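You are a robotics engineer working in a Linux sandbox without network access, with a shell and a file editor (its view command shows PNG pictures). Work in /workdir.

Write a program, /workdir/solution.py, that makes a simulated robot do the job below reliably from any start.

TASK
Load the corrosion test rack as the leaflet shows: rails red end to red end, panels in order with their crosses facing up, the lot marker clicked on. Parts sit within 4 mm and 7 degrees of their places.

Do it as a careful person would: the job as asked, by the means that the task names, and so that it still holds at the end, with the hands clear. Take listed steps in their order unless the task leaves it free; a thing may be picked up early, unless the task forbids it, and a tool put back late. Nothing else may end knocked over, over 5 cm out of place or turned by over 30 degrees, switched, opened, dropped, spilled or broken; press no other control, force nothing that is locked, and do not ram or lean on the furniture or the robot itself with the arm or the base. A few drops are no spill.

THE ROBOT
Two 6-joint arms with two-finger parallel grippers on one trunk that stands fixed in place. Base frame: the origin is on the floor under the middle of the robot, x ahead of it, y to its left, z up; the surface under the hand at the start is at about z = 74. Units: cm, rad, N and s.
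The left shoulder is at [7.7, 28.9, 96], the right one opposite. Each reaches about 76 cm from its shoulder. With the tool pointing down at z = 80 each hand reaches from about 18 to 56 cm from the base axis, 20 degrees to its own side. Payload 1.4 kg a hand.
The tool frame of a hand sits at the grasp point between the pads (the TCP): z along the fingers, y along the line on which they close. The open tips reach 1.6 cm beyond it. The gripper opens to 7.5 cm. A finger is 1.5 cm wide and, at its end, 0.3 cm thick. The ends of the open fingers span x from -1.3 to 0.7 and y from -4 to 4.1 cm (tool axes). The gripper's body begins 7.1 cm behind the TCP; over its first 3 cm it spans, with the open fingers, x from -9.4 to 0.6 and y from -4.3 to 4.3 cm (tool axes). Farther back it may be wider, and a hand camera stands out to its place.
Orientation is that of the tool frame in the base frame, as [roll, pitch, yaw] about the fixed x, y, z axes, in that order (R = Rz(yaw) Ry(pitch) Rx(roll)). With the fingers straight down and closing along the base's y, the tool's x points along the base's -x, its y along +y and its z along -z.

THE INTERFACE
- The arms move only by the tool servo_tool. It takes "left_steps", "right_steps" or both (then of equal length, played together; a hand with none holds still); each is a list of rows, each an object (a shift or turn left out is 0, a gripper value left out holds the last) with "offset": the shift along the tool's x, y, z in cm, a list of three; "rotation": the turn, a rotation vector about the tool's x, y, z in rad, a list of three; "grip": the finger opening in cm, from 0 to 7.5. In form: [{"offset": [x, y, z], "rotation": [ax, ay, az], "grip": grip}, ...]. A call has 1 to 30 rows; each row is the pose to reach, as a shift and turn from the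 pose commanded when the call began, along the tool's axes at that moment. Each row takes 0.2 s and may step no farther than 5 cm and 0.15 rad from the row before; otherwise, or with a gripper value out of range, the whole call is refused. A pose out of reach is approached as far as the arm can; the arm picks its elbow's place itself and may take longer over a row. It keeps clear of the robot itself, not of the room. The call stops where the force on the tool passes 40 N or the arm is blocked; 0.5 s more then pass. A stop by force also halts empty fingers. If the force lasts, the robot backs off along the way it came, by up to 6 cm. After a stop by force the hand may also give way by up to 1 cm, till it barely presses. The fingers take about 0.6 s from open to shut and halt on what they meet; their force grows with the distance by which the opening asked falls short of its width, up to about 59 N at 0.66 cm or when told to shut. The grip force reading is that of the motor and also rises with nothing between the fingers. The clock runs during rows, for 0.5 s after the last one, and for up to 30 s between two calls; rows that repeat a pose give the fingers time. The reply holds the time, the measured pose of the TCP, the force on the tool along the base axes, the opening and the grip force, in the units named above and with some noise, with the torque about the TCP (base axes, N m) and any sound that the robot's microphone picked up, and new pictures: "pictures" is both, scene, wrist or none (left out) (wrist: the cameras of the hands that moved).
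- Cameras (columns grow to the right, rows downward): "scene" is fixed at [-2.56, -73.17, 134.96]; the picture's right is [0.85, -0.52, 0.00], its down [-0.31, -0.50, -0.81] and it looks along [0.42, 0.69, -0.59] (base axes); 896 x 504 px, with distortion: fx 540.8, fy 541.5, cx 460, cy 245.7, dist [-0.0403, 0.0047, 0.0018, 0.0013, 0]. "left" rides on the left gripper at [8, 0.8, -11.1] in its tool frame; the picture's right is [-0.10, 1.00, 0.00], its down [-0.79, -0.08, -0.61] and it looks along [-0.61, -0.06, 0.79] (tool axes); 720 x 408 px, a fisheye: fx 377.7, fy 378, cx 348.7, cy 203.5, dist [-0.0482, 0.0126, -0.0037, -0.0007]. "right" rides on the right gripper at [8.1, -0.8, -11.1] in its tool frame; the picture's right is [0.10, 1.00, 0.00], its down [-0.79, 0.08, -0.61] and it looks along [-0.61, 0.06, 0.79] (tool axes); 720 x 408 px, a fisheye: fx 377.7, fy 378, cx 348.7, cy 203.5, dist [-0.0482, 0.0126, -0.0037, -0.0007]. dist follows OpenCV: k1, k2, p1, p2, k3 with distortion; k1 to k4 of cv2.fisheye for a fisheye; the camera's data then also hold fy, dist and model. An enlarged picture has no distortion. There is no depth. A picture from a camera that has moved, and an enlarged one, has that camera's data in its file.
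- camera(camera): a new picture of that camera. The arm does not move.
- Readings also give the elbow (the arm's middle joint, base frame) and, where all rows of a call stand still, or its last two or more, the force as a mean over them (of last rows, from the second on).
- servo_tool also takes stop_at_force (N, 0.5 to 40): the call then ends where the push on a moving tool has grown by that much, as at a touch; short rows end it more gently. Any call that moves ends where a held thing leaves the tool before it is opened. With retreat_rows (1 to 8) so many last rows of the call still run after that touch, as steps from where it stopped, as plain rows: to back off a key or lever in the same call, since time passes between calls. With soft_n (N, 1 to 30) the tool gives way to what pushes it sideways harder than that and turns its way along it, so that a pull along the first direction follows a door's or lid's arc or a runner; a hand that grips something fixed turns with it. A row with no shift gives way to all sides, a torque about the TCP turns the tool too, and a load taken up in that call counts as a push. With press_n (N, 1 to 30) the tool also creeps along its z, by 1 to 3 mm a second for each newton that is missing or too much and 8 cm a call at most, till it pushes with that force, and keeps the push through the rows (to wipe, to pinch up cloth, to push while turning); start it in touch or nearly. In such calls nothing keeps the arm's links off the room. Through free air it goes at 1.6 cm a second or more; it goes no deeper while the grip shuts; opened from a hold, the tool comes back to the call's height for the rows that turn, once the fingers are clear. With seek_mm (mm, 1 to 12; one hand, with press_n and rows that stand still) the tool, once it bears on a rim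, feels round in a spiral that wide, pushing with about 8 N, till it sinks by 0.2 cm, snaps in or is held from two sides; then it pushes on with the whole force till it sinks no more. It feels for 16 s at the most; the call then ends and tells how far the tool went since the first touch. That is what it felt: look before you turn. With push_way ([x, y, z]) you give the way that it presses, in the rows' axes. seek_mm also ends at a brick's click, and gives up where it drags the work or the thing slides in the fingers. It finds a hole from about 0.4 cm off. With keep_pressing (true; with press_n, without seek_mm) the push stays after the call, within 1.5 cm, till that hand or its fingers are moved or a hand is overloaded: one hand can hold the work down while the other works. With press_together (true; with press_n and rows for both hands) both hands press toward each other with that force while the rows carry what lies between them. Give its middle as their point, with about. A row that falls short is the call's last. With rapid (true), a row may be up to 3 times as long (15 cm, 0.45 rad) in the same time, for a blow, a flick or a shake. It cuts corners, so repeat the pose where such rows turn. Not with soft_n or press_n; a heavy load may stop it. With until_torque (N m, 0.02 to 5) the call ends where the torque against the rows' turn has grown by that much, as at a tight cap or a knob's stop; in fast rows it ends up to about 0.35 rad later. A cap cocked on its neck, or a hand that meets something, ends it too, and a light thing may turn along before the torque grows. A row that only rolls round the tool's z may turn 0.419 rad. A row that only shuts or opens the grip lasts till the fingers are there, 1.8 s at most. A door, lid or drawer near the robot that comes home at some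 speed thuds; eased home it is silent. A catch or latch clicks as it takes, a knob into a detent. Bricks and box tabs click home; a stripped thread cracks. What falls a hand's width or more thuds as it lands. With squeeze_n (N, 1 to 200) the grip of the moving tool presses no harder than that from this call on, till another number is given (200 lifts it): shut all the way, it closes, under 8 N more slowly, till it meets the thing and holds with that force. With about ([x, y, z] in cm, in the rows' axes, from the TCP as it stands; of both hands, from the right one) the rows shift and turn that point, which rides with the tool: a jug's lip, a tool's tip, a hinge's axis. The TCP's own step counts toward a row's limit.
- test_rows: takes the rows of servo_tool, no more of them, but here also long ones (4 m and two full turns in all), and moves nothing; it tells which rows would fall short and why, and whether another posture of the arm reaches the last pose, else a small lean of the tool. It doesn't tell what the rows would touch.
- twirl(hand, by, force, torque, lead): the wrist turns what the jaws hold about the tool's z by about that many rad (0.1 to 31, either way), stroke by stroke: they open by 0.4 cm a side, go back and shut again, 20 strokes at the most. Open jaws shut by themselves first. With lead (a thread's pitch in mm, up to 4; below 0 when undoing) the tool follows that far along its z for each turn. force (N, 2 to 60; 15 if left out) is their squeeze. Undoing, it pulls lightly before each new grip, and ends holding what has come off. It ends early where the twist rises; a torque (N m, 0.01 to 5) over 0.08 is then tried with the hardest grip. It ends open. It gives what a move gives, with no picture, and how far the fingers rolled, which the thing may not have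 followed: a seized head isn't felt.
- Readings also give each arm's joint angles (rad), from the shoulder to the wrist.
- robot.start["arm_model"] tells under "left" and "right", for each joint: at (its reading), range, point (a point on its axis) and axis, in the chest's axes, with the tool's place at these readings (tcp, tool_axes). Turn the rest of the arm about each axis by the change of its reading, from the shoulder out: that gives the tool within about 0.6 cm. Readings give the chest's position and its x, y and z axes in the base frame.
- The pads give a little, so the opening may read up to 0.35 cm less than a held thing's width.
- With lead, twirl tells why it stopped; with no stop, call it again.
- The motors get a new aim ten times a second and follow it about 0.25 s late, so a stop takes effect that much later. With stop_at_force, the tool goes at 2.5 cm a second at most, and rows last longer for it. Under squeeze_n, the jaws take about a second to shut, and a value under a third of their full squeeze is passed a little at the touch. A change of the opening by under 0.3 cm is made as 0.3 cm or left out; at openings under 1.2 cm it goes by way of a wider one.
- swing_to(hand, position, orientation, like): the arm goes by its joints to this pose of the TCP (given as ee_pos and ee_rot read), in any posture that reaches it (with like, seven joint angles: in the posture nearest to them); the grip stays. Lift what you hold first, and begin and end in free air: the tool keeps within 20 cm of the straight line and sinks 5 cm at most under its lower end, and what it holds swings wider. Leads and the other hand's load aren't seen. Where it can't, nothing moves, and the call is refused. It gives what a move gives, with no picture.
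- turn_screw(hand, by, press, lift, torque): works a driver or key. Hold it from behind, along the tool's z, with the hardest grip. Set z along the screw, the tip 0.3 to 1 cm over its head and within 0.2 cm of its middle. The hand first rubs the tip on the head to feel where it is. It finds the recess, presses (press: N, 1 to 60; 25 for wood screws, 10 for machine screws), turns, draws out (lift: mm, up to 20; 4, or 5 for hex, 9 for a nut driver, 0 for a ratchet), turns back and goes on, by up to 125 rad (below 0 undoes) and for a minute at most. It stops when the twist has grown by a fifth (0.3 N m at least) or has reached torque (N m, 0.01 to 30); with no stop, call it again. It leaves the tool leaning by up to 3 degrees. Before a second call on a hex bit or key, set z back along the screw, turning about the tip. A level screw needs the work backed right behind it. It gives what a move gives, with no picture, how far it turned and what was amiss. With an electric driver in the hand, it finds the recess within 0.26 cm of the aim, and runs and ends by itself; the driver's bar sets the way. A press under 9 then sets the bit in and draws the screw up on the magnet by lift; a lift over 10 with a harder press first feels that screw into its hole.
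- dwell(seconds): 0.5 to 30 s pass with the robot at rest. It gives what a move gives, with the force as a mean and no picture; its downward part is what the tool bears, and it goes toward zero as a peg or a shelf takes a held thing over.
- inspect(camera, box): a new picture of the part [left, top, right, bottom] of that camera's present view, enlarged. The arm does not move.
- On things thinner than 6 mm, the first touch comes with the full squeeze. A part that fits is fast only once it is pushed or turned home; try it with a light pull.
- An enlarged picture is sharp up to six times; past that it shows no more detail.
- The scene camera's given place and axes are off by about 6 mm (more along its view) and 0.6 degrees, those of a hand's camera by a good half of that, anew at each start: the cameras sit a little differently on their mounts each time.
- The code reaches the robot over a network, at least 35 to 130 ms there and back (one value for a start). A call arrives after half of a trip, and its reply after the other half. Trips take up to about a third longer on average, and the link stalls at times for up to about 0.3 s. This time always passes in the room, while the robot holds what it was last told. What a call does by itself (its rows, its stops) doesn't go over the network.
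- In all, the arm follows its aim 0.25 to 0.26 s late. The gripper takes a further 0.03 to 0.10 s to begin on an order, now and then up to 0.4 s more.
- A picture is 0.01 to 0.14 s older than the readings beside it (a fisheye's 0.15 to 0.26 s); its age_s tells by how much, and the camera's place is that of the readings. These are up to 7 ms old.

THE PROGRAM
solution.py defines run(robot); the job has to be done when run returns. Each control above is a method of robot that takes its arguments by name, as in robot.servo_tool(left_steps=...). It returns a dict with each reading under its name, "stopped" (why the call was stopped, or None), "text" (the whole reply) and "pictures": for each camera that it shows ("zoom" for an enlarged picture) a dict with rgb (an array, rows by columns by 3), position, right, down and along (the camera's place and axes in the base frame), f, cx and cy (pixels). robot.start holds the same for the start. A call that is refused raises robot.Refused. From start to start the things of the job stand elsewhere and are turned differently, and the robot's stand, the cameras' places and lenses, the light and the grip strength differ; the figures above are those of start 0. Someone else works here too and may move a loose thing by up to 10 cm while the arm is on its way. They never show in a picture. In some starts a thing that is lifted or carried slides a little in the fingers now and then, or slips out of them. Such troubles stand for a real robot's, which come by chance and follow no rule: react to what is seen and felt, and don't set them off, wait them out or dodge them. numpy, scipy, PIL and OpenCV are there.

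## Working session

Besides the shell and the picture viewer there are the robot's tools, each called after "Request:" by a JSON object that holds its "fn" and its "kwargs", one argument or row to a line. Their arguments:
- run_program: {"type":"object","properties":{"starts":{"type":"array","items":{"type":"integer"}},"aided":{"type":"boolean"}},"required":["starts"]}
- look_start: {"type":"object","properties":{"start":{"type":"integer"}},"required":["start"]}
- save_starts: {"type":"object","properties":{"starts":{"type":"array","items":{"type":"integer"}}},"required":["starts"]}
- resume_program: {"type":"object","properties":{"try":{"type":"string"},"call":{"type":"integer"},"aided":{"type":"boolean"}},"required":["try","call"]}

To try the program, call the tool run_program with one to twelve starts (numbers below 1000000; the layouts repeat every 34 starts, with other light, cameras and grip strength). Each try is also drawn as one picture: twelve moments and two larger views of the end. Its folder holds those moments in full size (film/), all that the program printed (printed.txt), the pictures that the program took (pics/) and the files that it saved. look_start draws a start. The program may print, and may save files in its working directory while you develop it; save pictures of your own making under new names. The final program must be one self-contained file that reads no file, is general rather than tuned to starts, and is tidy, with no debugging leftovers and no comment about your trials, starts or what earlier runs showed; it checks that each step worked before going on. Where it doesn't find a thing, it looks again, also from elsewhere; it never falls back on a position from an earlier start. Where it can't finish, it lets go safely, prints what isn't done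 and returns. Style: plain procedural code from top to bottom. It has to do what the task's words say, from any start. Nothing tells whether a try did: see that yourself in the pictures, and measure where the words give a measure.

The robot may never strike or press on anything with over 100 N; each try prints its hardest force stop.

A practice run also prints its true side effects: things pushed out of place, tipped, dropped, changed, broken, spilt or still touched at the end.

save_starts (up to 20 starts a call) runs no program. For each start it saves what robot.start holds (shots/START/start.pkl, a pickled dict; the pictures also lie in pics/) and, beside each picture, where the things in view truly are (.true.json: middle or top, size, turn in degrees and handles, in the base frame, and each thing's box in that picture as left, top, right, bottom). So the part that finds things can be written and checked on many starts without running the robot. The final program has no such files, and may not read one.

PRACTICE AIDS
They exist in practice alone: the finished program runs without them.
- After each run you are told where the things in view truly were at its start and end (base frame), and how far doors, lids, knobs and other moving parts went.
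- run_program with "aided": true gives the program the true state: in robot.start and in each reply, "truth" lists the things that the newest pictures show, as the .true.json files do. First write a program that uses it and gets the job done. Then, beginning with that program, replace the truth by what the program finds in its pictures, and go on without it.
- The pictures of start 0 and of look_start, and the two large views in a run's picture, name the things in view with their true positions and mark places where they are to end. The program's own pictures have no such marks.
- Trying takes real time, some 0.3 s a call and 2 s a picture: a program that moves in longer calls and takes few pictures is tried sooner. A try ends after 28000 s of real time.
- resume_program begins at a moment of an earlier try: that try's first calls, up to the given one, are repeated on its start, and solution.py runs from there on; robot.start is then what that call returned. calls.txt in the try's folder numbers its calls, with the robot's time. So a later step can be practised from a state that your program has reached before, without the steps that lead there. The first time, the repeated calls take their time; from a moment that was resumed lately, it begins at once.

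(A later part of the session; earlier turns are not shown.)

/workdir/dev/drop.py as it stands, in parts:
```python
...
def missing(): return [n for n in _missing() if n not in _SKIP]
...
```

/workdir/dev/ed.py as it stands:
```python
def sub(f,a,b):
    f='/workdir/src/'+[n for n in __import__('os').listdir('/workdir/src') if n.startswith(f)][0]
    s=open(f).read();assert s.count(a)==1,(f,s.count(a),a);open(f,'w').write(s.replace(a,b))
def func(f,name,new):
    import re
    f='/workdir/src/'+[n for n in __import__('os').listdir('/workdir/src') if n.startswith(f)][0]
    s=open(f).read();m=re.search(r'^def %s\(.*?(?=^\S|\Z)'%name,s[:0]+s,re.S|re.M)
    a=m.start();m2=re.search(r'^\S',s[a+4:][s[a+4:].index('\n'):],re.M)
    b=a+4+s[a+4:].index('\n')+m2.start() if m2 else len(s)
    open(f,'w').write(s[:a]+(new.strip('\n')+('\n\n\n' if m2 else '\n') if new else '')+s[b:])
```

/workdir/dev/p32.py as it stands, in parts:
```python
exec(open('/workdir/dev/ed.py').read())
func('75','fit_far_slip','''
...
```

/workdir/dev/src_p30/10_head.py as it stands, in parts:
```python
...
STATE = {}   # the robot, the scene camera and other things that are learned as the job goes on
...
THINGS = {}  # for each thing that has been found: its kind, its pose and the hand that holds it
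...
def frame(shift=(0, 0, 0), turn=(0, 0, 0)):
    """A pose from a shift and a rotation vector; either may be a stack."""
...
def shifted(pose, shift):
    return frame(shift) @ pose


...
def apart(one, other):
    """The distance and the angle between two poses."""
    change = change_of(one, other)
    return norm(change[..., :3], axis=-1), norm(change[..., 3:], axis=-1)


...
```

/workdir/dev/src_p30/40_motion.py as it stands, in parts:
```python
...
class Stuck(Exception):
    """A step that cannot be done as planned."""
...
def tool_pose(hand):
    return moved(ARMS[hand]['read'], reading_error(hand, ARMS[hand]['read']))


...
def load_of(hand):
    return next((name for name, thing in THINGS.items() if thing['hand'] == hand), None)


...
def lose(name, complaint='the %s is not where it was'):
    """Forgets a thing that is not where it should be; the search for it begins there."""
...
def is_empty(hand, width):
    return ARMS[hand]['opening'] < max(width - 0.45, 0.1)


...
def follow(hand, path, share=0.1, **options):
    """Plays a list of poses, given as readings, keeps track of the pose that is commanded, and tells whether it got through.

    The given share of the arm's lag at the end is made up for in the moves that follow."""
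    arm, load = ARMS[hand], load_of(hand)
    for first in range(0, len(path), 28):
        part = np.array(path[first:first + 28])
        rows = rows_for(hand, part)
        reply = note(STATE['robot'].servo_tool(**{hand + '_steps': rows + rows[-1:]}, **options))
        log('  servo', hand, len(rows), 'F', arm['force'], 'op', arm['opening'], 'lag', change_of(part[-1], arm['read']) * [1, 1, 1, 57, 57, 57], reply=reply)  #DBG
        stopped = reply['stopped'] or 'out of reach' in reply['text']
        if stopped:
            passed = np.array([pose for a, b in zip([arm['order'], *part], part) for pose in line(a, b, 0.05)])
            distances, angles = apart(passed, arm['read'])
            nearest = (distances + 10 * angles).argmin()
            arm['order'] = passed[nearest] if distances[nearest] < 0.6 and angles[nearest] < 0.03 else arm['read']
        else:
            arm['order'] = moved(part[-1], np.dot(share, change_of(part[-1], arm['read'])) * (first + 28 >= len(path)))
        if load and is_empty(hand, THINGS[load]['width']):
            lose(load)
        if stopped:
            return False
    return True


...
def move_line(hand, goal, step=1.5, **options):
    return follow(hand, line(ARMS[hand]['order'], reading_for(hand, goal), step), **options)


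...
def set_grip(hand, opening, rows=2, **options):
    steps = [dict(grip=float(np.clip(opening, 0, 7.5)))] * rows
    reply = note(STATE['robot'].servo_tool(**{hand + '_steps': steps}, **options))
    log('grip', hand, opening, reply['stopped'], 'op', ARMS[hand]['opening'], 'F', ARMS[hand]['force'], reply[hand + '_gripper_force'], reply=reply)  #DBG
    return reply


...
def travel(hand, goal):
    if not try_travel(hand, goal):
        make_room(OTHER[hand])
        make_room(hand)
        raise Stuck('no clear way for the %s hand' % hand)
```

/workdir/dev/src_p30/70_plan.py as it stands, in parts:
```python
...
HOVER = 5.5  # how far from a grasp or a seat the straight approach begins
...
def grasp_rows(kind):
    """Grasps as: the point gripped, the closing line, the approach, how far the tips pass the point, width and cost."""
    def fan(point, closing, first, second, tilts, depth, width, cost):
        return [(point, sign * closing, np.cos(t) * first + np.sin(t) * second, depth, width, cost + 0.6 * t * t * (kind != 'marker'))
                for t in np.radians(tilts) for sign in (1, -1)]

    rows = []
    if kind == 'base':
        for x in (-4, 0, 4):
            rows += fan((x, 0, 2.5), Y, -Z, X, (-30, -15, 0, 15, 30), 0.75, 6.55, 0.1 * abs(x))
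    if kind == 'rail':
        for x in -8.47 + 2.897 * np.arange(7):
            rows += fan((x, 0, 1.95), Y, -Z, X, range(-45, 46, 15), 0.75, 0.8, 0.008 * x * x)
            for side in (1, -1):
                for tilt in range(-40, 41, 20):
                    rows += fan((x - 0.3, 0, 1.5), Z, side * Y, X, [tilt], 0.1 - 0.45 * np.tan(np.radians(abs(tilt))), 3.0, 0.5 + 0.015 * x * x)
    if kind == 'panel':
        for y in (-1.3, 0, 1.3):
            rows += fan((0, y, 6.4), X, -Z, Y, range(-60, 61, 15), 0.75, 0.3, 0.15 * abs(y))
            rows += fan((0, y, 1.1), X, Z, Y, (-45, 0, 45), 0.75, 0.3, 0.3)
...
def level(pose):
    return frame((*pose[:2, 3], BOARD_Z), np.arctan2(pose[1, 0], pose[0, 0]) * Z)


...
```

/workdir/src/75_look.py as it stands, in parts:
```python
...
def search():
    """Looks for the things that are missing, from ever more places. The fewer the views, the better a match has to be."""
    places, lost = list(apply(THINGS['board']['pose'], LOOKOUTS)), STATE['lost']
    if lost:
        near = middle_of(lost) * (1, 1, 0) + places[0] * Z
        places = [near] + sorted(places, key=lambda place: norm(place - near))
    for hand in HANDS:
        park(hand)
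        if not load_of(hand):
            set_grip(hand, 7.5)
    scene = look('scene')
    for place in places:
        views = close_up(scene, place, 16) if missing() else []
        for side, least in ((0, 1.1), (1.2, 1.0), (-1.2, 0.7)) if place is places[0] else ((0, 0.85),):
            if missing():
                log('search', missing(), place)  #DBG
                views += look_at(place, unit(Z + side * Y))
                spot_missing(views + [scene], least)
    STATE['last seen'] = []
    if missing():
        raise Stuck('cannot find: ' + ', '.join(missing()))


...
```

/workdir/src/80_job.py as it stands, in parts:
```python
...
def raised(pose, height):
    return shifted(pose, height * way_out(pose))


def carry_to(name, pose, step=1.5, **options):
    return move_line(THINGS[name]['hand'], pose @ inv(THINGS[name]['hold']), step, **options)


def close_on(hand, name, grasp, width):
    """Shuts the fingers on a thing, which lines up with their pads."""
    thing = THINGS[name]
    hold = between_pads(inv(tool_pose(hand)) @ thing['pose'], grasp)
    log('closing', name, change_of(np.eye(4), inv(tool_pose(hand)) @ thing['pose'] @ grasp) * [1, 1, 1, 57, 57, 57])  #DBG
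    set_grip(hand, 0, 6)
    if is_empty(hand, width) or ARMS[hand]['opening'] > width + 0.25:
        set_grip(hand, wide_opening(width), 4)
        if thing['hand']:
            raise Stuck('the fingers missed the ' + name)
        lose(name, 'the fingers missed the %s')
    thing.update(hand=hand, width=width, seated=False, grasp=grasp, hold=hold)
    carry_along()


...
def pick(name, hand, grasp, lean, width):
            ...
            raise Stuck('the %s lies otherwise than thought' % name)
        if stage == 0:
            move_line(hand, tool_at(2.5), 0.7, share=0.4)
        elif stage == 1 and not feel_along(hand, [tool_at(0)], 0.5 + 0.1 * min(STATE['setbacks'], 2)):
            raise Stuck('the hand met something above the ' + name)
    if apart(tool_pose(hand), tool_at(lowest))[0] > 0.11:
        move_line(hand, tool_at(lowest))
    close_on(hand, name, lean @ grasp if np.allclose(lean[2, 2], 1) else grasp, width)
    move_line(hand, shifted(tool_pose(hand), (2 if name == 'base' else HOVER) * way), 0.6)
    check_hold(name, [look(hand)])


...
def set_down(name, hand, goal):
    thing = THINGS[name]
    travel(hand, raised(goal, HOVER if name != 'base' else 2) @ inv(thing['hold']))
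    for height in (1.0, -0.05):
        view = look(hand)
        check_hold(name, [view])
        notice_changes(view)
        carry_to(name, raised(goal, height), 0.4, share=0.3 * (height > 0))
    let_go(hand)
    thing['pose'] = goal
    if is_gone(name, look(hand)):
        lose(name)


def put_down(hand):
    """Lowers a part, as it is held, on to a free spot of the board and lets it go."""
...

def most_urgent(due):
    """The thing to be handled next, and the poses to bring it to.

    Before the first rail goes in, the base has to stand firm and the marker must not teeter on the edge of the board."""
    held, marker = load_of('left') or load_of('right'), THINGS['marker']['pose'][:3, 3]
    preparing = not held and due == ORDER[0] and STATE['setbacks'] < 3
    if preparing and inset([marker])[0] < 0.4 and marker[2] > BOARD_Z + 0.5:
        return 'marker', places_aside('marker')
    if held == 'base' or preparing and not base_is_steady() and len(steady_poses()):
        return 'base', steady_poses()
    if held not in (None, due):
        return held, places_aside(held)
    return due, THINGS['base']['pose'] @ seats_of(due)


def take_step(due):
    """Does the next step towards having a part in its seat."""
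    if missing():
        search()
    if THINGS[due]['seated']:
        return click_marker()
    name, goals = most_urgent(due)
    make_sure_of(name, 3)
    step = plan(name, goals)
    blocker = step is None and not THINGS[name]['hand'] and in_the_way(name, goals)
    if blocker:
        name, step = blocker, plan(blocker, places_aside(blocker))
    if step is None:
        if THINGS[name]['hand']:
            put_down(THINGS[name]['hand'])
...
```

```bash
cd /workdir && awk '/THING base/{f=1} f' runs/041_start228/log.txt | grep -v "THING" | head -48 | cut -c1-210; grep THING runs/041_start228/log.txt | head -14 | cut -c1-100
```

```text
  18.9 STEP base pick right 0.36 6.55 [-0.26 -0.   -0.97  0.18  0.    3.19]
  45.6 grip right 7.5 None op 7.5 F [-0.3  0.5 -0.6] 0.0
  50.6   servo right 21 F [0.2 1.  1.6] op 7.5 lag [0.07 0.01 0.15 0.38 0.05 0.09]
  50.6  locate right 0.76 [-0.03 -0.41 -0.41 -2.45  1.58 -0.45]
  50.6  snap 10 look right cpu 32.13 wall 120.55
  50.6   match base edges 0.78 0.79 331.0 colours 0.99 67 [ 0.01 -0.01 -0.   -0.01  0.02  0.05]
  52.8   servo right 4 F [-0.4  0.1  1.2] op 7.5 lag [ 0.03 -0.04  0.13 -0.08 -0.05 -0.06]
  52.8  locate right 0.77 [ 0.03 -0.05  0.03 -0.07  0.02 -0.  ]
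  52.8  snap 11 look right cpu 32.48 wall 123.52
  52.8   match base edges 0.79 0.79 353.0 colours 0.99 71 [ 0.01 -0.01 -0.   -0.01  0.01  0.01]
  54.4   servo right 2 F [-0.8  0.2  1. ] op 7.5 lag [ 0.01 -0.03  0.03 -0.03 -0.01 -0.01]
  55.8   servo right 3 F [-2.1 -1.6  1.4] op 7.5 lag [ 0.01 -0.02  0.05 -0.07  0.15 -0.06]
  57.1   servo right 3 F [-0.4 -0.2  1.3] op 7.5 lag [-0.04  0.02  0.03 -0.09 -0.02 -0.04]
  58.5   servo right 3 F [ 0.5 -0.5  1.3] op 7.5 lag [-0.04 -0.01 -0.   -0.12 -0.02 -0.06]
  59.9   servo right 3 F [ 1.  -1.   1.6] op 7.5 lag [ 0.   -0.05  0.05 -0.15 -0.03 -0.07]
  59.9  locate right 0.78 [ 0.03 -0.04  0.   -0.01  0.08 -0.05]
  59.9  snap 12 look right cpu 33.03 wall 131.18
  59.9   match base edges 0.79 0.79 375.0 colours 0.9 81 [ 0.    0.   -0.   -0.01 -0.    0.  ]
  61.5   servo right 1 F [-3.1 -1.8 -0.5] op 7.5 lag [ 0.03 -0.01 -0.02 -0.16  0.06 -0.12]
  61.5 closing base [ 0.02 -0.01 -0.02 -0.19  0.07 -0.07]
  63.4 grip right 0 None op 6.58 F [-0.2 -0.2  0.1] 53.9
  65.9   servo right 4 F [-0.8 -0.2  0.2] op 0.48 lag [ 0.37  0.31 -0.11  0.95 -0.67 -0.15] TEXT stopped in row 5 (right hand): the held thing left the tool; the commanded pose is now the measured one
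  65.9 SETBACK the base is not where it was
  66.8 grip left 7.5 None op 7.46 F [-0.2  0.1  0.3] 0.1
  72.1   servo right 22 F [ 0.8 -2.5 -3.6] op 0.48 lag [ 0.17 -0.11 -0.92  0.31 -0.75 -0.16]
  73.5 grip right 7.5 None op 7.5 F [ 0.9 -1.4  0.5] 0.1 TEXT heard: thud, thud
  73.5  locate scene 0.69 
  73.5  snap 13 look scene cpu 33.46 wall 154.92
  73.5  zoom scene 0.85 [-0.11 -0.    0.03]
  73.5  snap 14 zoom scene cpu 33.73 wall 156.17
  73.5 search ['base'] [41.15 -8.31 78.2 ]
  79.1   servo right 21 F [-2.9 -1.8 -0.2] op 7.5 lag [ 0.05  0.22  0.14  0.77 -0.36 -0.22]
  79.1  locate right 0.73 [-0.08 -0.02  0.04 -0.81 -0.52 -0.09]
  79.1  snap 15 look right cpu 33.99 wall 162.02
  79.1 search ['base'] [41.15 -8.31 78.2 ]
  84.0   servo right 16 F [-3.4 -3.1 -0.2] op 7.5 lag [ 0.25  0.21  0.23  0.7  -0.48  0.1 ]
  84.0  locate right 0.76 [ 0.2  -0.01 -0.04  0.08 -0.26 -0.34]
  84.0  snap 16 look right cpu 34.85 wall 167.12
  84.0 search ['base'] [41.15 -8.31 78.2 ]
  90.9   servo right 25 F [ 1.7  0.6 -0.6] op 7.5 lag [ 0.13  0.07 -0.06  0.34 -0.25 -0.17]
  90.9  locate right 0.74 [ 0.03  0.05 -0.02 -0.17 -0.57  0.16]
  90.9  snap 17 look right cpu 35.82 wall 174.01
  90.9  zoom scene 0.84 [-0.11 -0.    0.02]
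  90.9  snap 18 zoom scene cpu 37.02 wall 176.68
  90.9 search ['base'] [ 42.38 -11.59  78.2 ]
  96.3   servo right 15 F [-4.9 -1.8 -0.3] op 7.5 lag [ 0.2   0.16  0.08  0.59 -0.67 -0.06]
  96.3  locate right 0.75 [ 0.    0.03  0.01 -0.04 -0.24  0.16]
  96.3  snap 19 look right cpu 37.27 wall 181.21
  18.9 THING board [55.3   1.28 75.6 ] [ 0.    0.   44.89] False 0.0
  18.9 THING leaflet [82.76 18.13 81.04] [ 0.02  0.25 61.62] False 0.0
  18.9 THING zinc [ 74.9  -17.31  78.95] [-0.    0.01 44.83] False [0. 0. 0. 0.]
  18.9 THING copper [47.39 20.23 78.95] [-0.    0.01 44.79] False [ 0. -1.  0. -1.]
  18.9 THING black [74.21 -6.69 78.95] [-0.    0.01 44.51] False [0. 0. 0. 0.]
  18.9 THING blue [36.78 20.95 78.95] [  -0.     -0.   -135.12] True [ 2.    0.   -0.84  0.  ]
  18.9 THING yellow [ 64.28 -16.57  78.95] [-0.01  0.02 44.65] False [0. 0. 0. 0.]
  18.9 THING green [37.46 10.34 78.95] [-0.    0.   44.89] False [0. 0. 0. 0.]
  18.9 THING base [40.75 -8.65 77.32] [  0.01  -0.01 139.06] False 0.0
  18.9 THING first rail [61.86  7.83 77.  ] [  0.    -0.   134.89] False 0.0
  18.9 THING second rail [48.42 -5.64 77.02] [ -0.    -0.   -45.09] False 0.0
  18.9 THING marker [ 71.47 -22.85  76.11] [-39.06  83.72  39.06] True [ 2. -1.]
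 781.7 THING board [55.3   1.28 75.6 ] [ 0.    0.   44.89] False 0.0
 781.7 THING leaflet [82.76 18.13 81.04] [ 0.02  0.25 61.62] False 0.0
```

View /workdir/runs/041_start228/film.png

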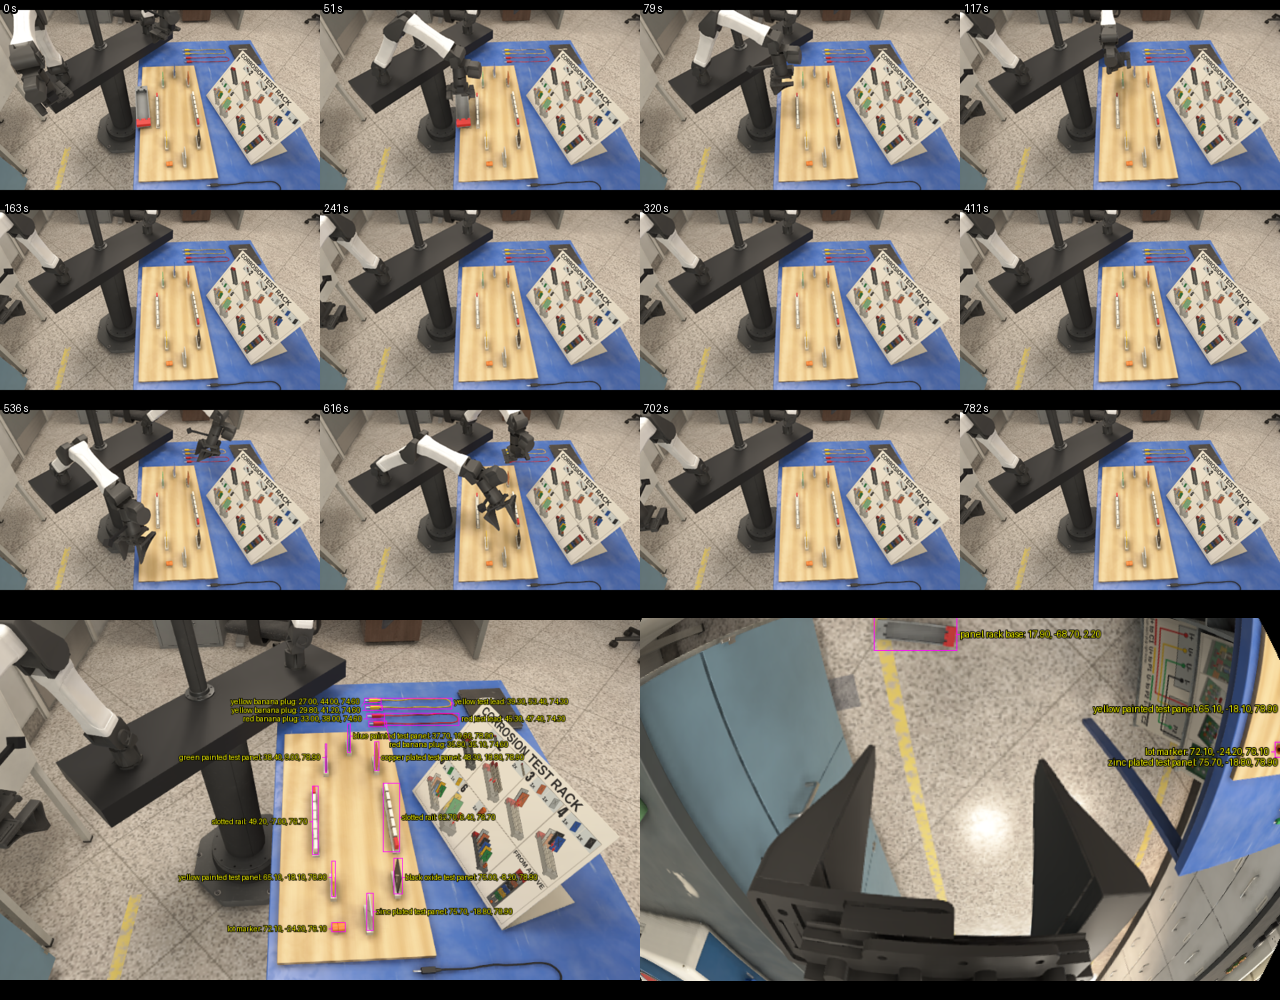

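```bash
cd /workdir && grep -h "left the tool" runs/0[2-4]*/log.txt | sed 's/.* op /op /; s/lag.*//' | sort | uniq -c; for s in 215 222 227; do echo; awk '/closing base/{f=1} /STEP first/{if(f)exit} f' runs/041_start$s/log.txt | grep -E "servo|grip|hold|STEP" | head -12 | cut -c1-130; done; sed -n '1,75p' src/20_shapes.py
```

```text
     12 op 0.0 
      1 op 0.48 

  71.1 grip right 0 None op 6.57 F [0.6 0.3 0.1] 55.8
  72.7   servo right 4 F [ 1.2  0.7 -4. ] op 6.57 lag [ 0.03 -0.03 -0.11  0.17 -0.17  0.05]
  72.7   hold base [ 0.06 -0.01 -0.02  0.01 -0.23  0.11] there [True] 1
  72.7 STEP base place right 0.16 None 
  74.9   servo right 3 F [-2.2 -1.8 -2.9] op 6.57 lag [-0.09  0.05 -0.01  0.6  -0.26 -0.03]
  74.9   hold base [ 0.05 -0.01 -0.03 -0.02 -0.21  0.1 ] there [True] 1
  76.9   servo right 3 F [ 0.6 -0.7 -2.2] op 6.57 lag [-0.09  0.1  -0.02  0.48  0.09 -0.04]
  76.9   hold base [ 0.05 -0.01 -0.03 -0.01 -0.21  0.08] there [True] 1
  78.9   servo right 3 F [-4.  -2.1  0.1] op 6.57 lag [ 0.03  0.04  0.03  0.13 -0.05  0.08]
  80.3 grip right 7.2 None op 7.16 F [-0.4  0.7 -0.4] 0.0
  81.9   servo right 4 F [ 0.8  1.3 -1.4] op 7.16 lag [-0.04 -0.02 -0.13 -0.07  0.09  0.12]
  83.5   servo right 4 F [ 1.2 -0.5 -1.3] op 7.16 lag [-0.08  0.01 -0.04  0.03 -0.03 -0.02]

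  70.4 grip left 0 None op 6.57 F [-3.3  2.1 -0.6] 59.7
  72.0   servo left 4 F [-0.3 -0.2 -5.5] op 6.57 lag [-0.21  0.09 -0.4   0.23  0.53 -0.03]
  72.0   hold base [-0.09  0.    0.02 -0.01 -0.31 -0.03] there [True] 1
  72.0 STEP base place left 0.11 None 
  74.0   servo left 2 F [ 2.5 -1.5 -3.8] op 6.57 lag [-0.2   0.1  -0.28  0.22  0.62  0.12]
  74.0   hold base [-0.09  0.01  0.03 -0.   -0.35 -0.04] there [True] 1
  76.0   servo left 3 F [-0.9  0.4 -1.1] op 6.57 lag [-0.12  0.16 -0.05  0.28  0.54  0.17]
  76.0   hold base [-0.08  0.    0.03 -0.02 -0.38 -0.05] there [True] 1
  78.1   servo left 3 F [-0.6  0.3  3.7] op 6.57 lag [-0.   -0.04 -0.03 -0.17 -0.05  0.17]
  79.7 grip left 7.2 None op 7.19 F [ 0.3 -0.5 -1.5] 0.0
  81.3   servo left 4 F [ 0.1 -0.4 -1.6] op 7.19 lag [ 0.1  -0.07 -0.04 -0.12 -0.14 -0.11]
  82.9   servo left 4 F [ 0.7 -0.4 -1.7] op 7.19 lag [-0.03 -0.   -0.15  0.04  0.07  0.01]

  69.6 grip left 0 None op 6.58 F [-2.2  2.4  0.1] 60.2
  71.2   servo left 4 F [ 0.4 -0.9 -5.2] op 6.58 lag [-0.08  0.3  -0.43  0.67  0.43 -0.09]
  71.2   hold base [-0.07  0.02 -0.03  0.09 -0.31  0.02] there [True] 1
  71.2 STEP base place left 0.13 None 
  75.1   servo left 11 F [-0.5  1.1 -2.2] op 6.58 lag [-0.09  0.19 -0.04  0.38  0.05  0.42]
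  75.1   hold base [-0.08  0.01 -0.03  0.07 -0.31  0.05] there [True] 1
  77.3   servo left 4 F [ 0.1  0.  -1.8] op 6.58 lag [-0.03  0.12 -0.03  0.22 -0.1   0.12]
  77.3   hold base [-0.08  0.01 -0.04  0.05 -0.29  0.05] there [True] 1
  79.3   servo left 3 F [ 0.6 -0.3 -1.1] op 6.58 lag [-0.02 -0.04  0.06  0.05 -0.19 -0.12]
  80.9 grip left 7.2 None op 7.17 F [-1.   1.4  1.8] 0.1
  82.5   servo left 4 F [ 2.  -1.7 -0.9] op 7.17 lag [ 0.04 -0.1  -0.03 -0.2  -0.16 -0.06]
  84.0   servo left 4 F [ 0.7  0.5 -1.3] op 7.17 lag [ 0.01  0.06 -0.04 -0.04 -0.12  0.04]


# ---------------------------------------------------------------- shapes
# A shape is a list of convex solids, each with its paint. Base and rail have their red end at -x,
# a panel has its cross at +x, and the marker has its hole at -z.

LEAN, SAG = np.radians(20), np.radians(2.3)  # of a slot, and of a panel that rests in it beyond that
SLOTS = -7.381 + 2.897 * np.arange(6)  # along a rail, at its top
SLOT_FLOOR, RACK_FLOOR, RACK_TOP, PEG_X = 1.34, 1.55, 3.4, 11.4
PANEL_HOLDERS = ((3, -27), (10, 19), (10, -19), (3, 27), (-4, -19), (-4, 19))  # on the board
RAIL_HOLDERS = (-7.5, 11.5)
FINGER = ((1.46, -0.67, 0.54, 0.0, 0.29), (-1.24, -2.93, 0.65, 0.06, 0.74), (-5.5, -7.24, 0.6, 0.45, 2.5))


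def block(x0, x1, y0, y1, z0, z1):
    return [(x, y, z) for x in (x0, x1) for y in (y0, y1) for z in (z0, z1)]


def lathe(x, y, rings, sides=16):
    return [(x + r * np.cos(a), y + r * np.sin(a), z) for r, z in rings for a in np.arange(sides) * 2 * np.pi / sides]


def holder_solids(x, y, outer, inner, height):
    walls = [block(x + s * inner[0], x + s * outer[0], y - outer[1], y + outer[1], 0, height) for s in (-1, 1)]
    walls += [block(x - inner[0], x + inner[0], y + s * inner[1], y + s * outer[1], 0, height) for s in (-1, 1)]
    return [(wall, 'white') for wall in walls]


def board_solids():
    solids = [(block(-16, 16, -35, 35, TABLE_Z - BOARD_Z, 0), 'wood')]
    for x, y in PANEL_HOLDERS:
        solids += holder_solids(x, y, (0.703, 3.103), (0.178, 2.56), 1.42)
    for x in RAIL_HOLDERS:
        solids += holder_solids(x, 0, (0.882, 10.48), (0.469, 10.07), 0.72)
    return solids


def base_solids():
    low, top, edge = RACK_FLOOR, RACK_TOP, RACK_TOP - 0.15
    teeth = [[(t * y, z) for t in (-1, 1) for y, z in ((1.063, low), (1.063, edge), (0.92, top))]]
    teeth += [[(t * y, z) for y, z in ((3.275, low), (3.275, top), (2.08, top), (1.937, edge), (1.937, low))]
              for t in (-1, 1)]
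    solids = [(block(-12.467, 12.467, -3.275, 3.275, 0.95, low), 'grey'),
              (lathe(PEG_X, 0, ((0.4, top), (0.4, 4.3), (0.3, 4.4))), 'grey')]
    for s, paint in ((-1, 'red'), (1, 'grey')):
        solids.append((block(s * 10.067, s * 12.467, -3.275, 3.275, low, top), paint))
        solids += [([(s * x, y, z) for x in (9.186, 10.067) for y, z in tooth], paint) for tooth in teeth]
        solids.append((block(-9.186, 9.186, s * 2.778, s * 3.275, low, top), 'grey'))
        solids += [(lathe(s * 11.43, y, ((0.77, 0), (0.77, 0.95)), 12), 'grey') for y in (-2.42, 2.42)]
    return solids


def rail_solids():
    def wall(slot, side):
        return [(slot + (3 - z) * np.tan(LEAN) + side * half, z) for half, z in ((0.2, SLOT_FLOOR), (0.2, 2.84), (0.33, 3))]

    starts = [[(-10, SLOT_FLOOR), (-10, 3)]] + [wall(slot, 1) for slot in SLOTS]
    ends = [wall(slot, -1) for slot in SLOTS] + [[(10, SLOT_FLOOR), (10, 3)]]
    teeth = [[(x, y, z) for x, z in start + end for y in (-0.4, 0.4)] for start, end in zip(starts, ends)]
    return [(teeth[0], 'red')] + [(solid, 'white') for solid in teeth[1:] + [block(-10, 10, -0.4, 0.4, 0, SLOT_FLOOR)]]


def finger_solids(opening):
    solids = []
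    for s in (-1, 1):
        cuts = [block(x0, x1, s * (opening / 2 + y0), s * (opening / 2 + y1), z, z)[::2] for z, x0, x1, y0, y1 in FINGER]
        solids += [(cuts[0] + cuts[1], 'dark'), (cuts[1] + cuts[2], 'dark')]
    return solids


def palm_solids(opening):
    roots = [block(-9.4, 0.9, s * (opening / 2 - 0.1), s * (opening / 2 + 2.7), -7.2, -5.4) for s in (-1, 1)]
    return [(solid, 'dark') for solid in roots + [block(-9.4, 0.6, -5, 5, -10, -6.7)]]
```

```bash
cd /workdir && sed -n '60,162p' src/30_arm.py
```

```text
    def make():
        balls, z, cuts = [], FINGER[0][0] - 0.17, np.array(FINGER[::-1]).T
        while z > -7:
            x0, x1, y0, y1 = (np.interp(z, cuts[0], row) for row in cuts[1:])
            r = (y1 - y0) / 2
            for x in np.linspace(x0 + r, x1 - r, min(4, int((x1 - x0) / (2 * r)) + 1)):
                balls += [(x, s * (opening / 2 + y0 + r), z, 1.1 * r + 0.02) for s in (-1, 1)]
            z -= max(2.2 * r, 0.5)
        balls += [(x, y, -8.4, 2.1) for x in np.linspace(-8, -0.8, 4) for y in np.linspace(-3.6, 3.6, 4)]
        balls += [(-8.6, y, -7, 1.6) for y in np.linspace(-3.6, 3.6, 6)]
        balls += [(-TOOL_OFFSET, 0, z, 3.7) for z in (-12, -15, -18)]
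        return np.array(balls + [(8.8, 0, -12.1, 2.8), (5, 0, -12.8, 1.8), (1.5, 0, -13, 2)])
    return cached(('hand', round(opening, 1)), make)


def jaw_balls():
    """Balls along both rims of the space between the fingers, where nothing else may be as they shut."""
    cuts = np.array(FINGER[::-1]).T
    return np.array([(np.interp(z, cuts[0], rim), 0, z, 0.3) for z in np.arange(0, -5.5, -0.4) for rim in cuts[1:3]])


def part_balls(kind, hold):
    """Balls that cover a part, in the frame that holds it."""
    if kind == 'rail':
        balls = [(x, 0, z, 0.45) for x in np.linspace(-9.6, 9.6, 13) for z in (0.4, 2.6)]
    elif kind == 'panel':
        balls = [(0, y, z, 0.25) for y in np.linspace(-2.35, 2.35, 4) for z in np.linspace(0.15, 7.35, 6)]
    elif kind == 'base':
        balls = [(x, y, z, 0.8) for x in np.linspace(-11.7, 11.7, 13) for y in (-2.5, 2.5) for z in (0.8, 2.6)]
    else:
        balls = [(0, 0, z, 1.0) for z in (-0.5, 0.5)]
    balls = np.array(balls)
    return np.column_stack([apply(hold, balls[:, :3]), balls[:, 3]])


def arm_balls(hand, joints, balls):
    """The given balls of a hand and those of its arm, in the base frame."""
    tool, (shoulder, elbow, wrist, hub, inward) = forward(hand, joints)
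    links = [(shoulder + (elbow - shoulder) * t, 6) for t in (0.5, 0.75, 1)]
    links += [(elbow + (wrist - elbow) * t, 5) for t in (0.25, 0.5, 0.75, 1)]
    links += [(hub - 5 * inward, 4.2), ((hub + wrist) / 2 - 4 * inward, 4.2)]
    centres = np.concatenate([apply(tool, balls[:, :3]), np.stack([centre for centre, _ in links], -2)], -2)
    return centres.astype(np.float32), np.concatenate([balls[:, 3], [r for _, r in links]]).astype(np.float32)


BOXES = {
    'board': [(-16, 16, -35, 35, -2, 0)] + [(x - 0.7, x + 0.7, y - 3.1, y + 3.1, 0, 1.42) for x, y in PANEL_HOLDERS]
    + [(x - 0.88, x + 0.88, -10.5, 10.5, 0, 0.72) for x in RAIL_HOLDERS],
    'base': [(-12.5, 12.5, -3.3, 3.3, 0, RACK_FLOOR), (11, 11.8, -0.4, 0.4, 0, 4.4),
             (-12.5, -9.2, -3.3, 3.3, 0, RACK_TOP), (9.2, 12.5, -3.3, 3.3, 0, RACK_TOP),
             (-12.5, 12.5, -3.3, -2.78, 0, RACK_TOP), (-12.5, 12.5, 2.78, 3.3, 0, RACK_TOP)],
    'rail': [(-10, 10, -0.4, 0.4, 0, 3)],
    'panel': [(-0.15, 0.15, -2.5, 2.5, 0, 7.5)],
    'marker': [(-0.9, 0.9, -0.9, 0.9, -1.3, 1.3)],
}


def boxes_of(kind, pose):
    """Boxes that cover a thing, each as a pose and half sizes."""
    if kind == 'leaflet':
        return [(pose @ frame(turn=0.504 * Y) @ frame((5, 0, 15)), np.array([5.2, 21.5, 15.8]))]
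    spans = np.array(BOXES[kind], float).reshape(-1, 3, 2)
    return [(pose @ frame(span.mean(1)), np.ptp(span, axis=1) / 2) for span in spans]


def obstacles(skip=()):
    boxes = [(frame((0, 0, TABLE_Z - 50)), np.array([200, 200, 50])),
             (frame((4.6, 0, 83)), np.array([12.8, 44, 3.6])), (frame((-5, 0, 130)), np.array([4, 4, 45]))]
    for name, thing in THINGS.items():
        if name not in skip and not thing['hand']:
            boxes += boxes_of(thing['kind'], thing['pose'])
    return boxes + STATE['last seen']


def box_gaps(centres, radii, boxes, far=4.0):
    """For each set of balls, the gap to the nearest box, up to a limit."""
    gaps = np.full(centres.shape[:-2], far)
    low, high = centres.reshape(-1, 3).min(0) - far - radii.max(), centres.reshape(-1, 3).max(0) + far + radii.max()
    for pose, half in boxes:
        reach = np.abs(pose[:3, :3]) @ half
        if (pose[:3, 3] + reach > low).all() and (pose[:3, 3] - reach < high).all():
            pose = pose.astype(np.float32)
            out = np.abs((centres - pose[:3, 3]) @ pose[:3, :3]) - half.astype(np.float32)
            inside = np.minimum(np.maximum(np.maximum(out[..., 0], out[..., 1]), out[..., 2]), 0)
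            np.maximum(out, 0, out=out)
            gaps = np.minimum(gaps, (np.sqrt(np.einsum('...i,...i', out, out)) + inside - radii).min(-1))
    return gaps


def arm_gaps(hand, joints, balls, boxes):
    """The gap between an arm and the boxes, or between its hand and its own shoulder if that is less."""
    centres, radii = arm_balls(hand, joints, balls)
    gaps = box_gaps(centres, radii, boxes)
    for own in (arm_axis(hand) - 5 * Z, arm_axis(hand) + Z, (centres[..., -9:-8, :] + arm_axis(hand)) / 2, centres[..., -9:-8, :]):
        gaps = np.minimum(gaps, (norm(centres[..., :-9, :] - np.float32(own), axis=-1) - radii[:-9]).min(-1) - 6)
    return gaps


def ball_gaps(one, other):
    """The gap between two sets of balls, each given as centres and radii; the first may be a stack."""
    a, b = one[0] - other[0][0], other[0] - other[0][0]
    squares = (a * a).sum(-1)[..., None] + (b * b).sum(-1) - 2 * a @ b.T
    return ((np.sqrt(np.maximum(squares, 0)) - other[1]).min(-1) - one[1]).min(-1)
```

```bash
cd /workdir && cat > dev/p33.py <<'EOF'
exec(open('/workdir/dev/ed.py').read())
sub('70',"""        for x in (-4, 0, 4):
            rows += fan((x, 0, 2.5), Y, -Z, X, (-30, -15, 0, 15, 30), 0.75, 6.55, 0.1 * abs(x))
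""","""        for x in (-4, 0, 4):
            for z in (1.3, 1.8, 2.4):
                rows += fan((x, 0, z), Y, -Z, X, (-30, -15, 0, 15, 30), 0.75, 6.55, 0.25 * abs(x) + 1.5 * (z - 1.3))
""")
sub('40',"""        if load and is_empty(hand, THINGS[load]['width']):
            lose(load)
""","""        if load and is_empty(hand, THINGS[load]['width']):
            if is_empty(hand, 0):
                lose(load)
            THINGS[load].update(width=arm['opening'], askew=True)
            raise Stuck('the %s has turned in the fingers' % load)
""")
sub('80',"thing.update(hand=hand, width=width, seated=False, grasp=grasp, hold=hold)","thing.update(hand=hand, width=width, seated=False, askew=False, grasp=grasp, hold=hold)")
sub('80',"""    move_line(hand, shifted(tool_pose(hand), (2 if name == 'base' else HOVER) * way), 0.6)
""","""    if name == 'base':  # it is heavy, and is lifted so little that it cannot drop out of the fingers
        carry_to(name, raised(level(thing['pose']), 1), 0.4)
    else:
        move_line(hand, shifted(tool_pose(hand), HOVER * way), 0.6)
""")
sub('80',"""    travel(hand, raised(goal, HOVER if name != 'base' else 2) @ inv(thing['hold']))
""","""    if name == 'base' and apart(thing['pose'], goal)[0] < 6:
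        carry_to(name, raised(goal, 1), 0.5)
    else:
        travel(hand, raised(goal, HOVER) @ inv(thing['hold']))
""")
sub('80',"""    if missing():
        search()
    if THINGS[due]['seated']:""","""    held = load_of('left') or load_of('right')
    if held and THINGS[held]['askew']:
        put_down(THINGS[held]['hand'])
        lose(held)
    if missing():
        search()
    if THINGS[due]['seated']:""")
sub('80',"name, goals = most_urgent(due)","name, goals = most_urgent(due, held)")
sub('80',"def most_urgent(due):","def most_urgent(due, held):")
sub('80',"    held, marker = load_of('left') or load_of('right'), THINGS['marker']['pose'][:3, 3]\n","    marker = THINGS['marker']['pose'][:3, 3]\n")
EOF
python3 dev/p33.py; cat dev/drop.py; cat dev/t10.py; cat build.py
```

```text
_follow = follow
_DR = dict(done=set(), gone=0, rng=None, at=None)
def follow(hand, path, share=0.1, **options):
    load = load_of(hand)
    if _DR['rng'] is None: _DR['rng'] = np.random.default_rng(int(abs(STATE['robot'].start['left_joint angles'][0]) * 1e3) + int(STATE['robot'].start['pictures']['scene']['rgb'].sum() % 1000) if STATE['robot'].start.get('pictures') else 1)
    if load and load != 'base' and load not in _DR['done'] and load in DROPS:
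        if _DR['at'] is None: _DR['at'], _DR['gone'] = 2.5 + 16 * _DR['rng'].uniform() ** 1.7, 0
        here = ARMS[hand]['order']
        for k, pose in enumerate(path):
            _DR['gone'] += apart(here, pose)[0]; here = pose
            if _DR['gone'] > _DR['at']:
                rows = rows_for(hand, np.array(path[:k + 1] if k < 28 else path[:28]))
                for r in rows[-1:]: r['grip'] = min(7.5, THINGS[load]['width'] + 0.35)
                note(STATE['robot'].servo_tool(**{hand + '_steps': rows + rows[-1:] * 2}))
                ARMS[hand]['order'] = ARMS[hand]['read']
                set_grip(hand, THINGS[load]['width'] + 1.5, 4); set_grip(hand, 0, 4)
                log('DROP', load, _DR['at']); print('DROP', load, round(_DR['at'], 1))
                _DR['done'].add(load); _DR['at'] = None
                if is_empty(hand, THINGS[load]['width']): lose(load)
                raise Stuck('still held')
    return _follow(hand, path, share, **options)
DROPS = set(ORDER)
_SKIP = set()
_missing, _is_done, _load_rack = missing, is_done, load_rack
def missing(): return [n for n in _missing() if n not in _SKIP]
def is_done(name): return name in _SKIP or _is_done(name)
def check_rack(): pass
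MAX_SETBACKS = 5
def in_the_way(name, goals):
    loose = [o for o in ORDER if o != name and o in THINGS and o not in _SKIP and not is_seated(o) and o not in STATE['put aside']]
    for other in sorted(loose, key=lambda other: apart(THINGS[other]['pose'], THINGS[name]['pose'])[0])[:2]:
        thing = THINGS.pop(other); step = plan(name, goals); THINGS[other] = thing
        if step: STATE['put aside'].append(other); return other
def load_rack():
    while True:
        try: return _load_rack()
        except Stuck as r:
            name = next((n for n in ORDER if not is_done(n)), None)
            print('FAILED', name, r); log('FAILED', name)
            if name in RAILS or name in ('marker', None): raise
            _SKIP.add(name); withdraw()
exec(open('/workdir/dev/lib.py').read())
def desc(st,name):
    t=''
    if 'grasp' in st:
        g=st['grasp'];t='%s%d'%({.3:'f',.8:'f',5:'e',3:'t',1.8:'',6.55:'',2.6:'E'}[st['width']],round(np.degrees(np.arccos(-g[2,2]))))
        if 'lean' in st and st['lean'][1,2]:t+='~%d'%abs(np.degrees(st['lean'][1,2]))
    return {'pick':st['hand'][0].upper(),'place':'','rest':'_','hand over':'>'}[st['do']]+t
for s in map(int,sys.argv[1:]):
    t0=time.time();st=pickle.load(open(f'shots/{s}/start.pkl','rb'));setup(st);STATE['setbacks']=0
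    for n,t in load_truth(s).items():THINGS[n]=new_thing(n,t['pose'])
    THINGS['marker']['pose']=frame(THINGS['marker']['pose'][:3,3],RANDOM.uniform(0,6.3)*Z)@frame(turn=np.pi/2*Y)
    out=[]
    for name in ('base',)*(not base_is_steady())+RAILS+PANELS+('marker',):
        th=THINGS[name];txt='';goals=steady_poses() if name=='base' else THINGS['base']['pose']@seats_of(name)
        for k in range(8):
            p=plan(name,goals)
            if p is None:txt+='!!!';th.update(pose=goals[0],hand=None,seated=True);break
            txt+=desc(p,name)
            if k==0:c=p['cost']
            if p['do']=='pick':th.update(hand=p['hand'],hold=inv(p['grasp']),width=p['width']);ARMS[p['hand']]['opening']=p['width']
            elif p['do']=='hand over':th.update(hand=OTHER[p['hand']],hold=inv(p['grasp']),width=p['width']);ARMS[th['hand']]['opening']=p['width']
            else:
                if name=='base':txt+='base%.1f'%apart(th['pose'],p['goal'])[0]
                th.update(hand=None,pose=p['goal'],seated=p['do']=='place' and name!='base')
                if p['do']=='place':break
        out.append(txt)
    print(s,*out,'%.0fs'%(time.time()-t0),flush=True)
import glob,sys,re
mode=sys.argv[1] if len(sys.argv)>1 else 'dbg'
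src=''.join(open(f).read() for f in sorted(glob.glob('/workdir/src/*.py')))
if mode=='final': src=''.join(l for l in src.splitlines(True) if '#DBG' not in l)
else: src+='\n'+open('/workdir/dev/dbg.py').read()+''.join('\n'+open(f).read() for f in sys.argv[2:])
compile(src,'solution.py','exec')
open('/workdir/solution.py','w').write(src);print(len(src.splitlines()),'lines')
```

```bash
cd /workdir && cat > dev/short.py <<'EOF'
_is_done = is_done
def is_done(name): return name != 'first rail' or _is_done(name)
def check_rack(): pass
_set_down = set_down
_AS = {}
def set_down(name, hand, goal):
    if name == 'base' and not _AS and int(STATE['robot'].start['pictures']['scene']['rgb'].sum()) % 2:
        _AS['done'] = 1; print('WALL GRIP')
        t = THINGS['base']; carry_to(name, raised(goal, 1), 0.5); carry_to(name, raised(goal, -0.05), 0.4, share=0); t['hand'] = None
        set_grip(hand, 7.5, 4); move_line(hand, shifted(tool_pose(hand), 4 * Z), 0.6); set_grip(hand, 2, 4)
        move_line(hand, tool_pose(hand) @ frame(3.03 * Y), 0.6); move_line(hand, shifted(tool_pose(hand), -2.6 * Z), 0.4); set_grip(hand, 0, 5)
        t['hand'] = hand; move_line(hand, shifted(tool_pose(hand), 1 * Z), 0.4)
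    _set_down(name, hand, goal)
EOF
python3 build.py dbg dev/short.py
```

```text
2446 lines
```

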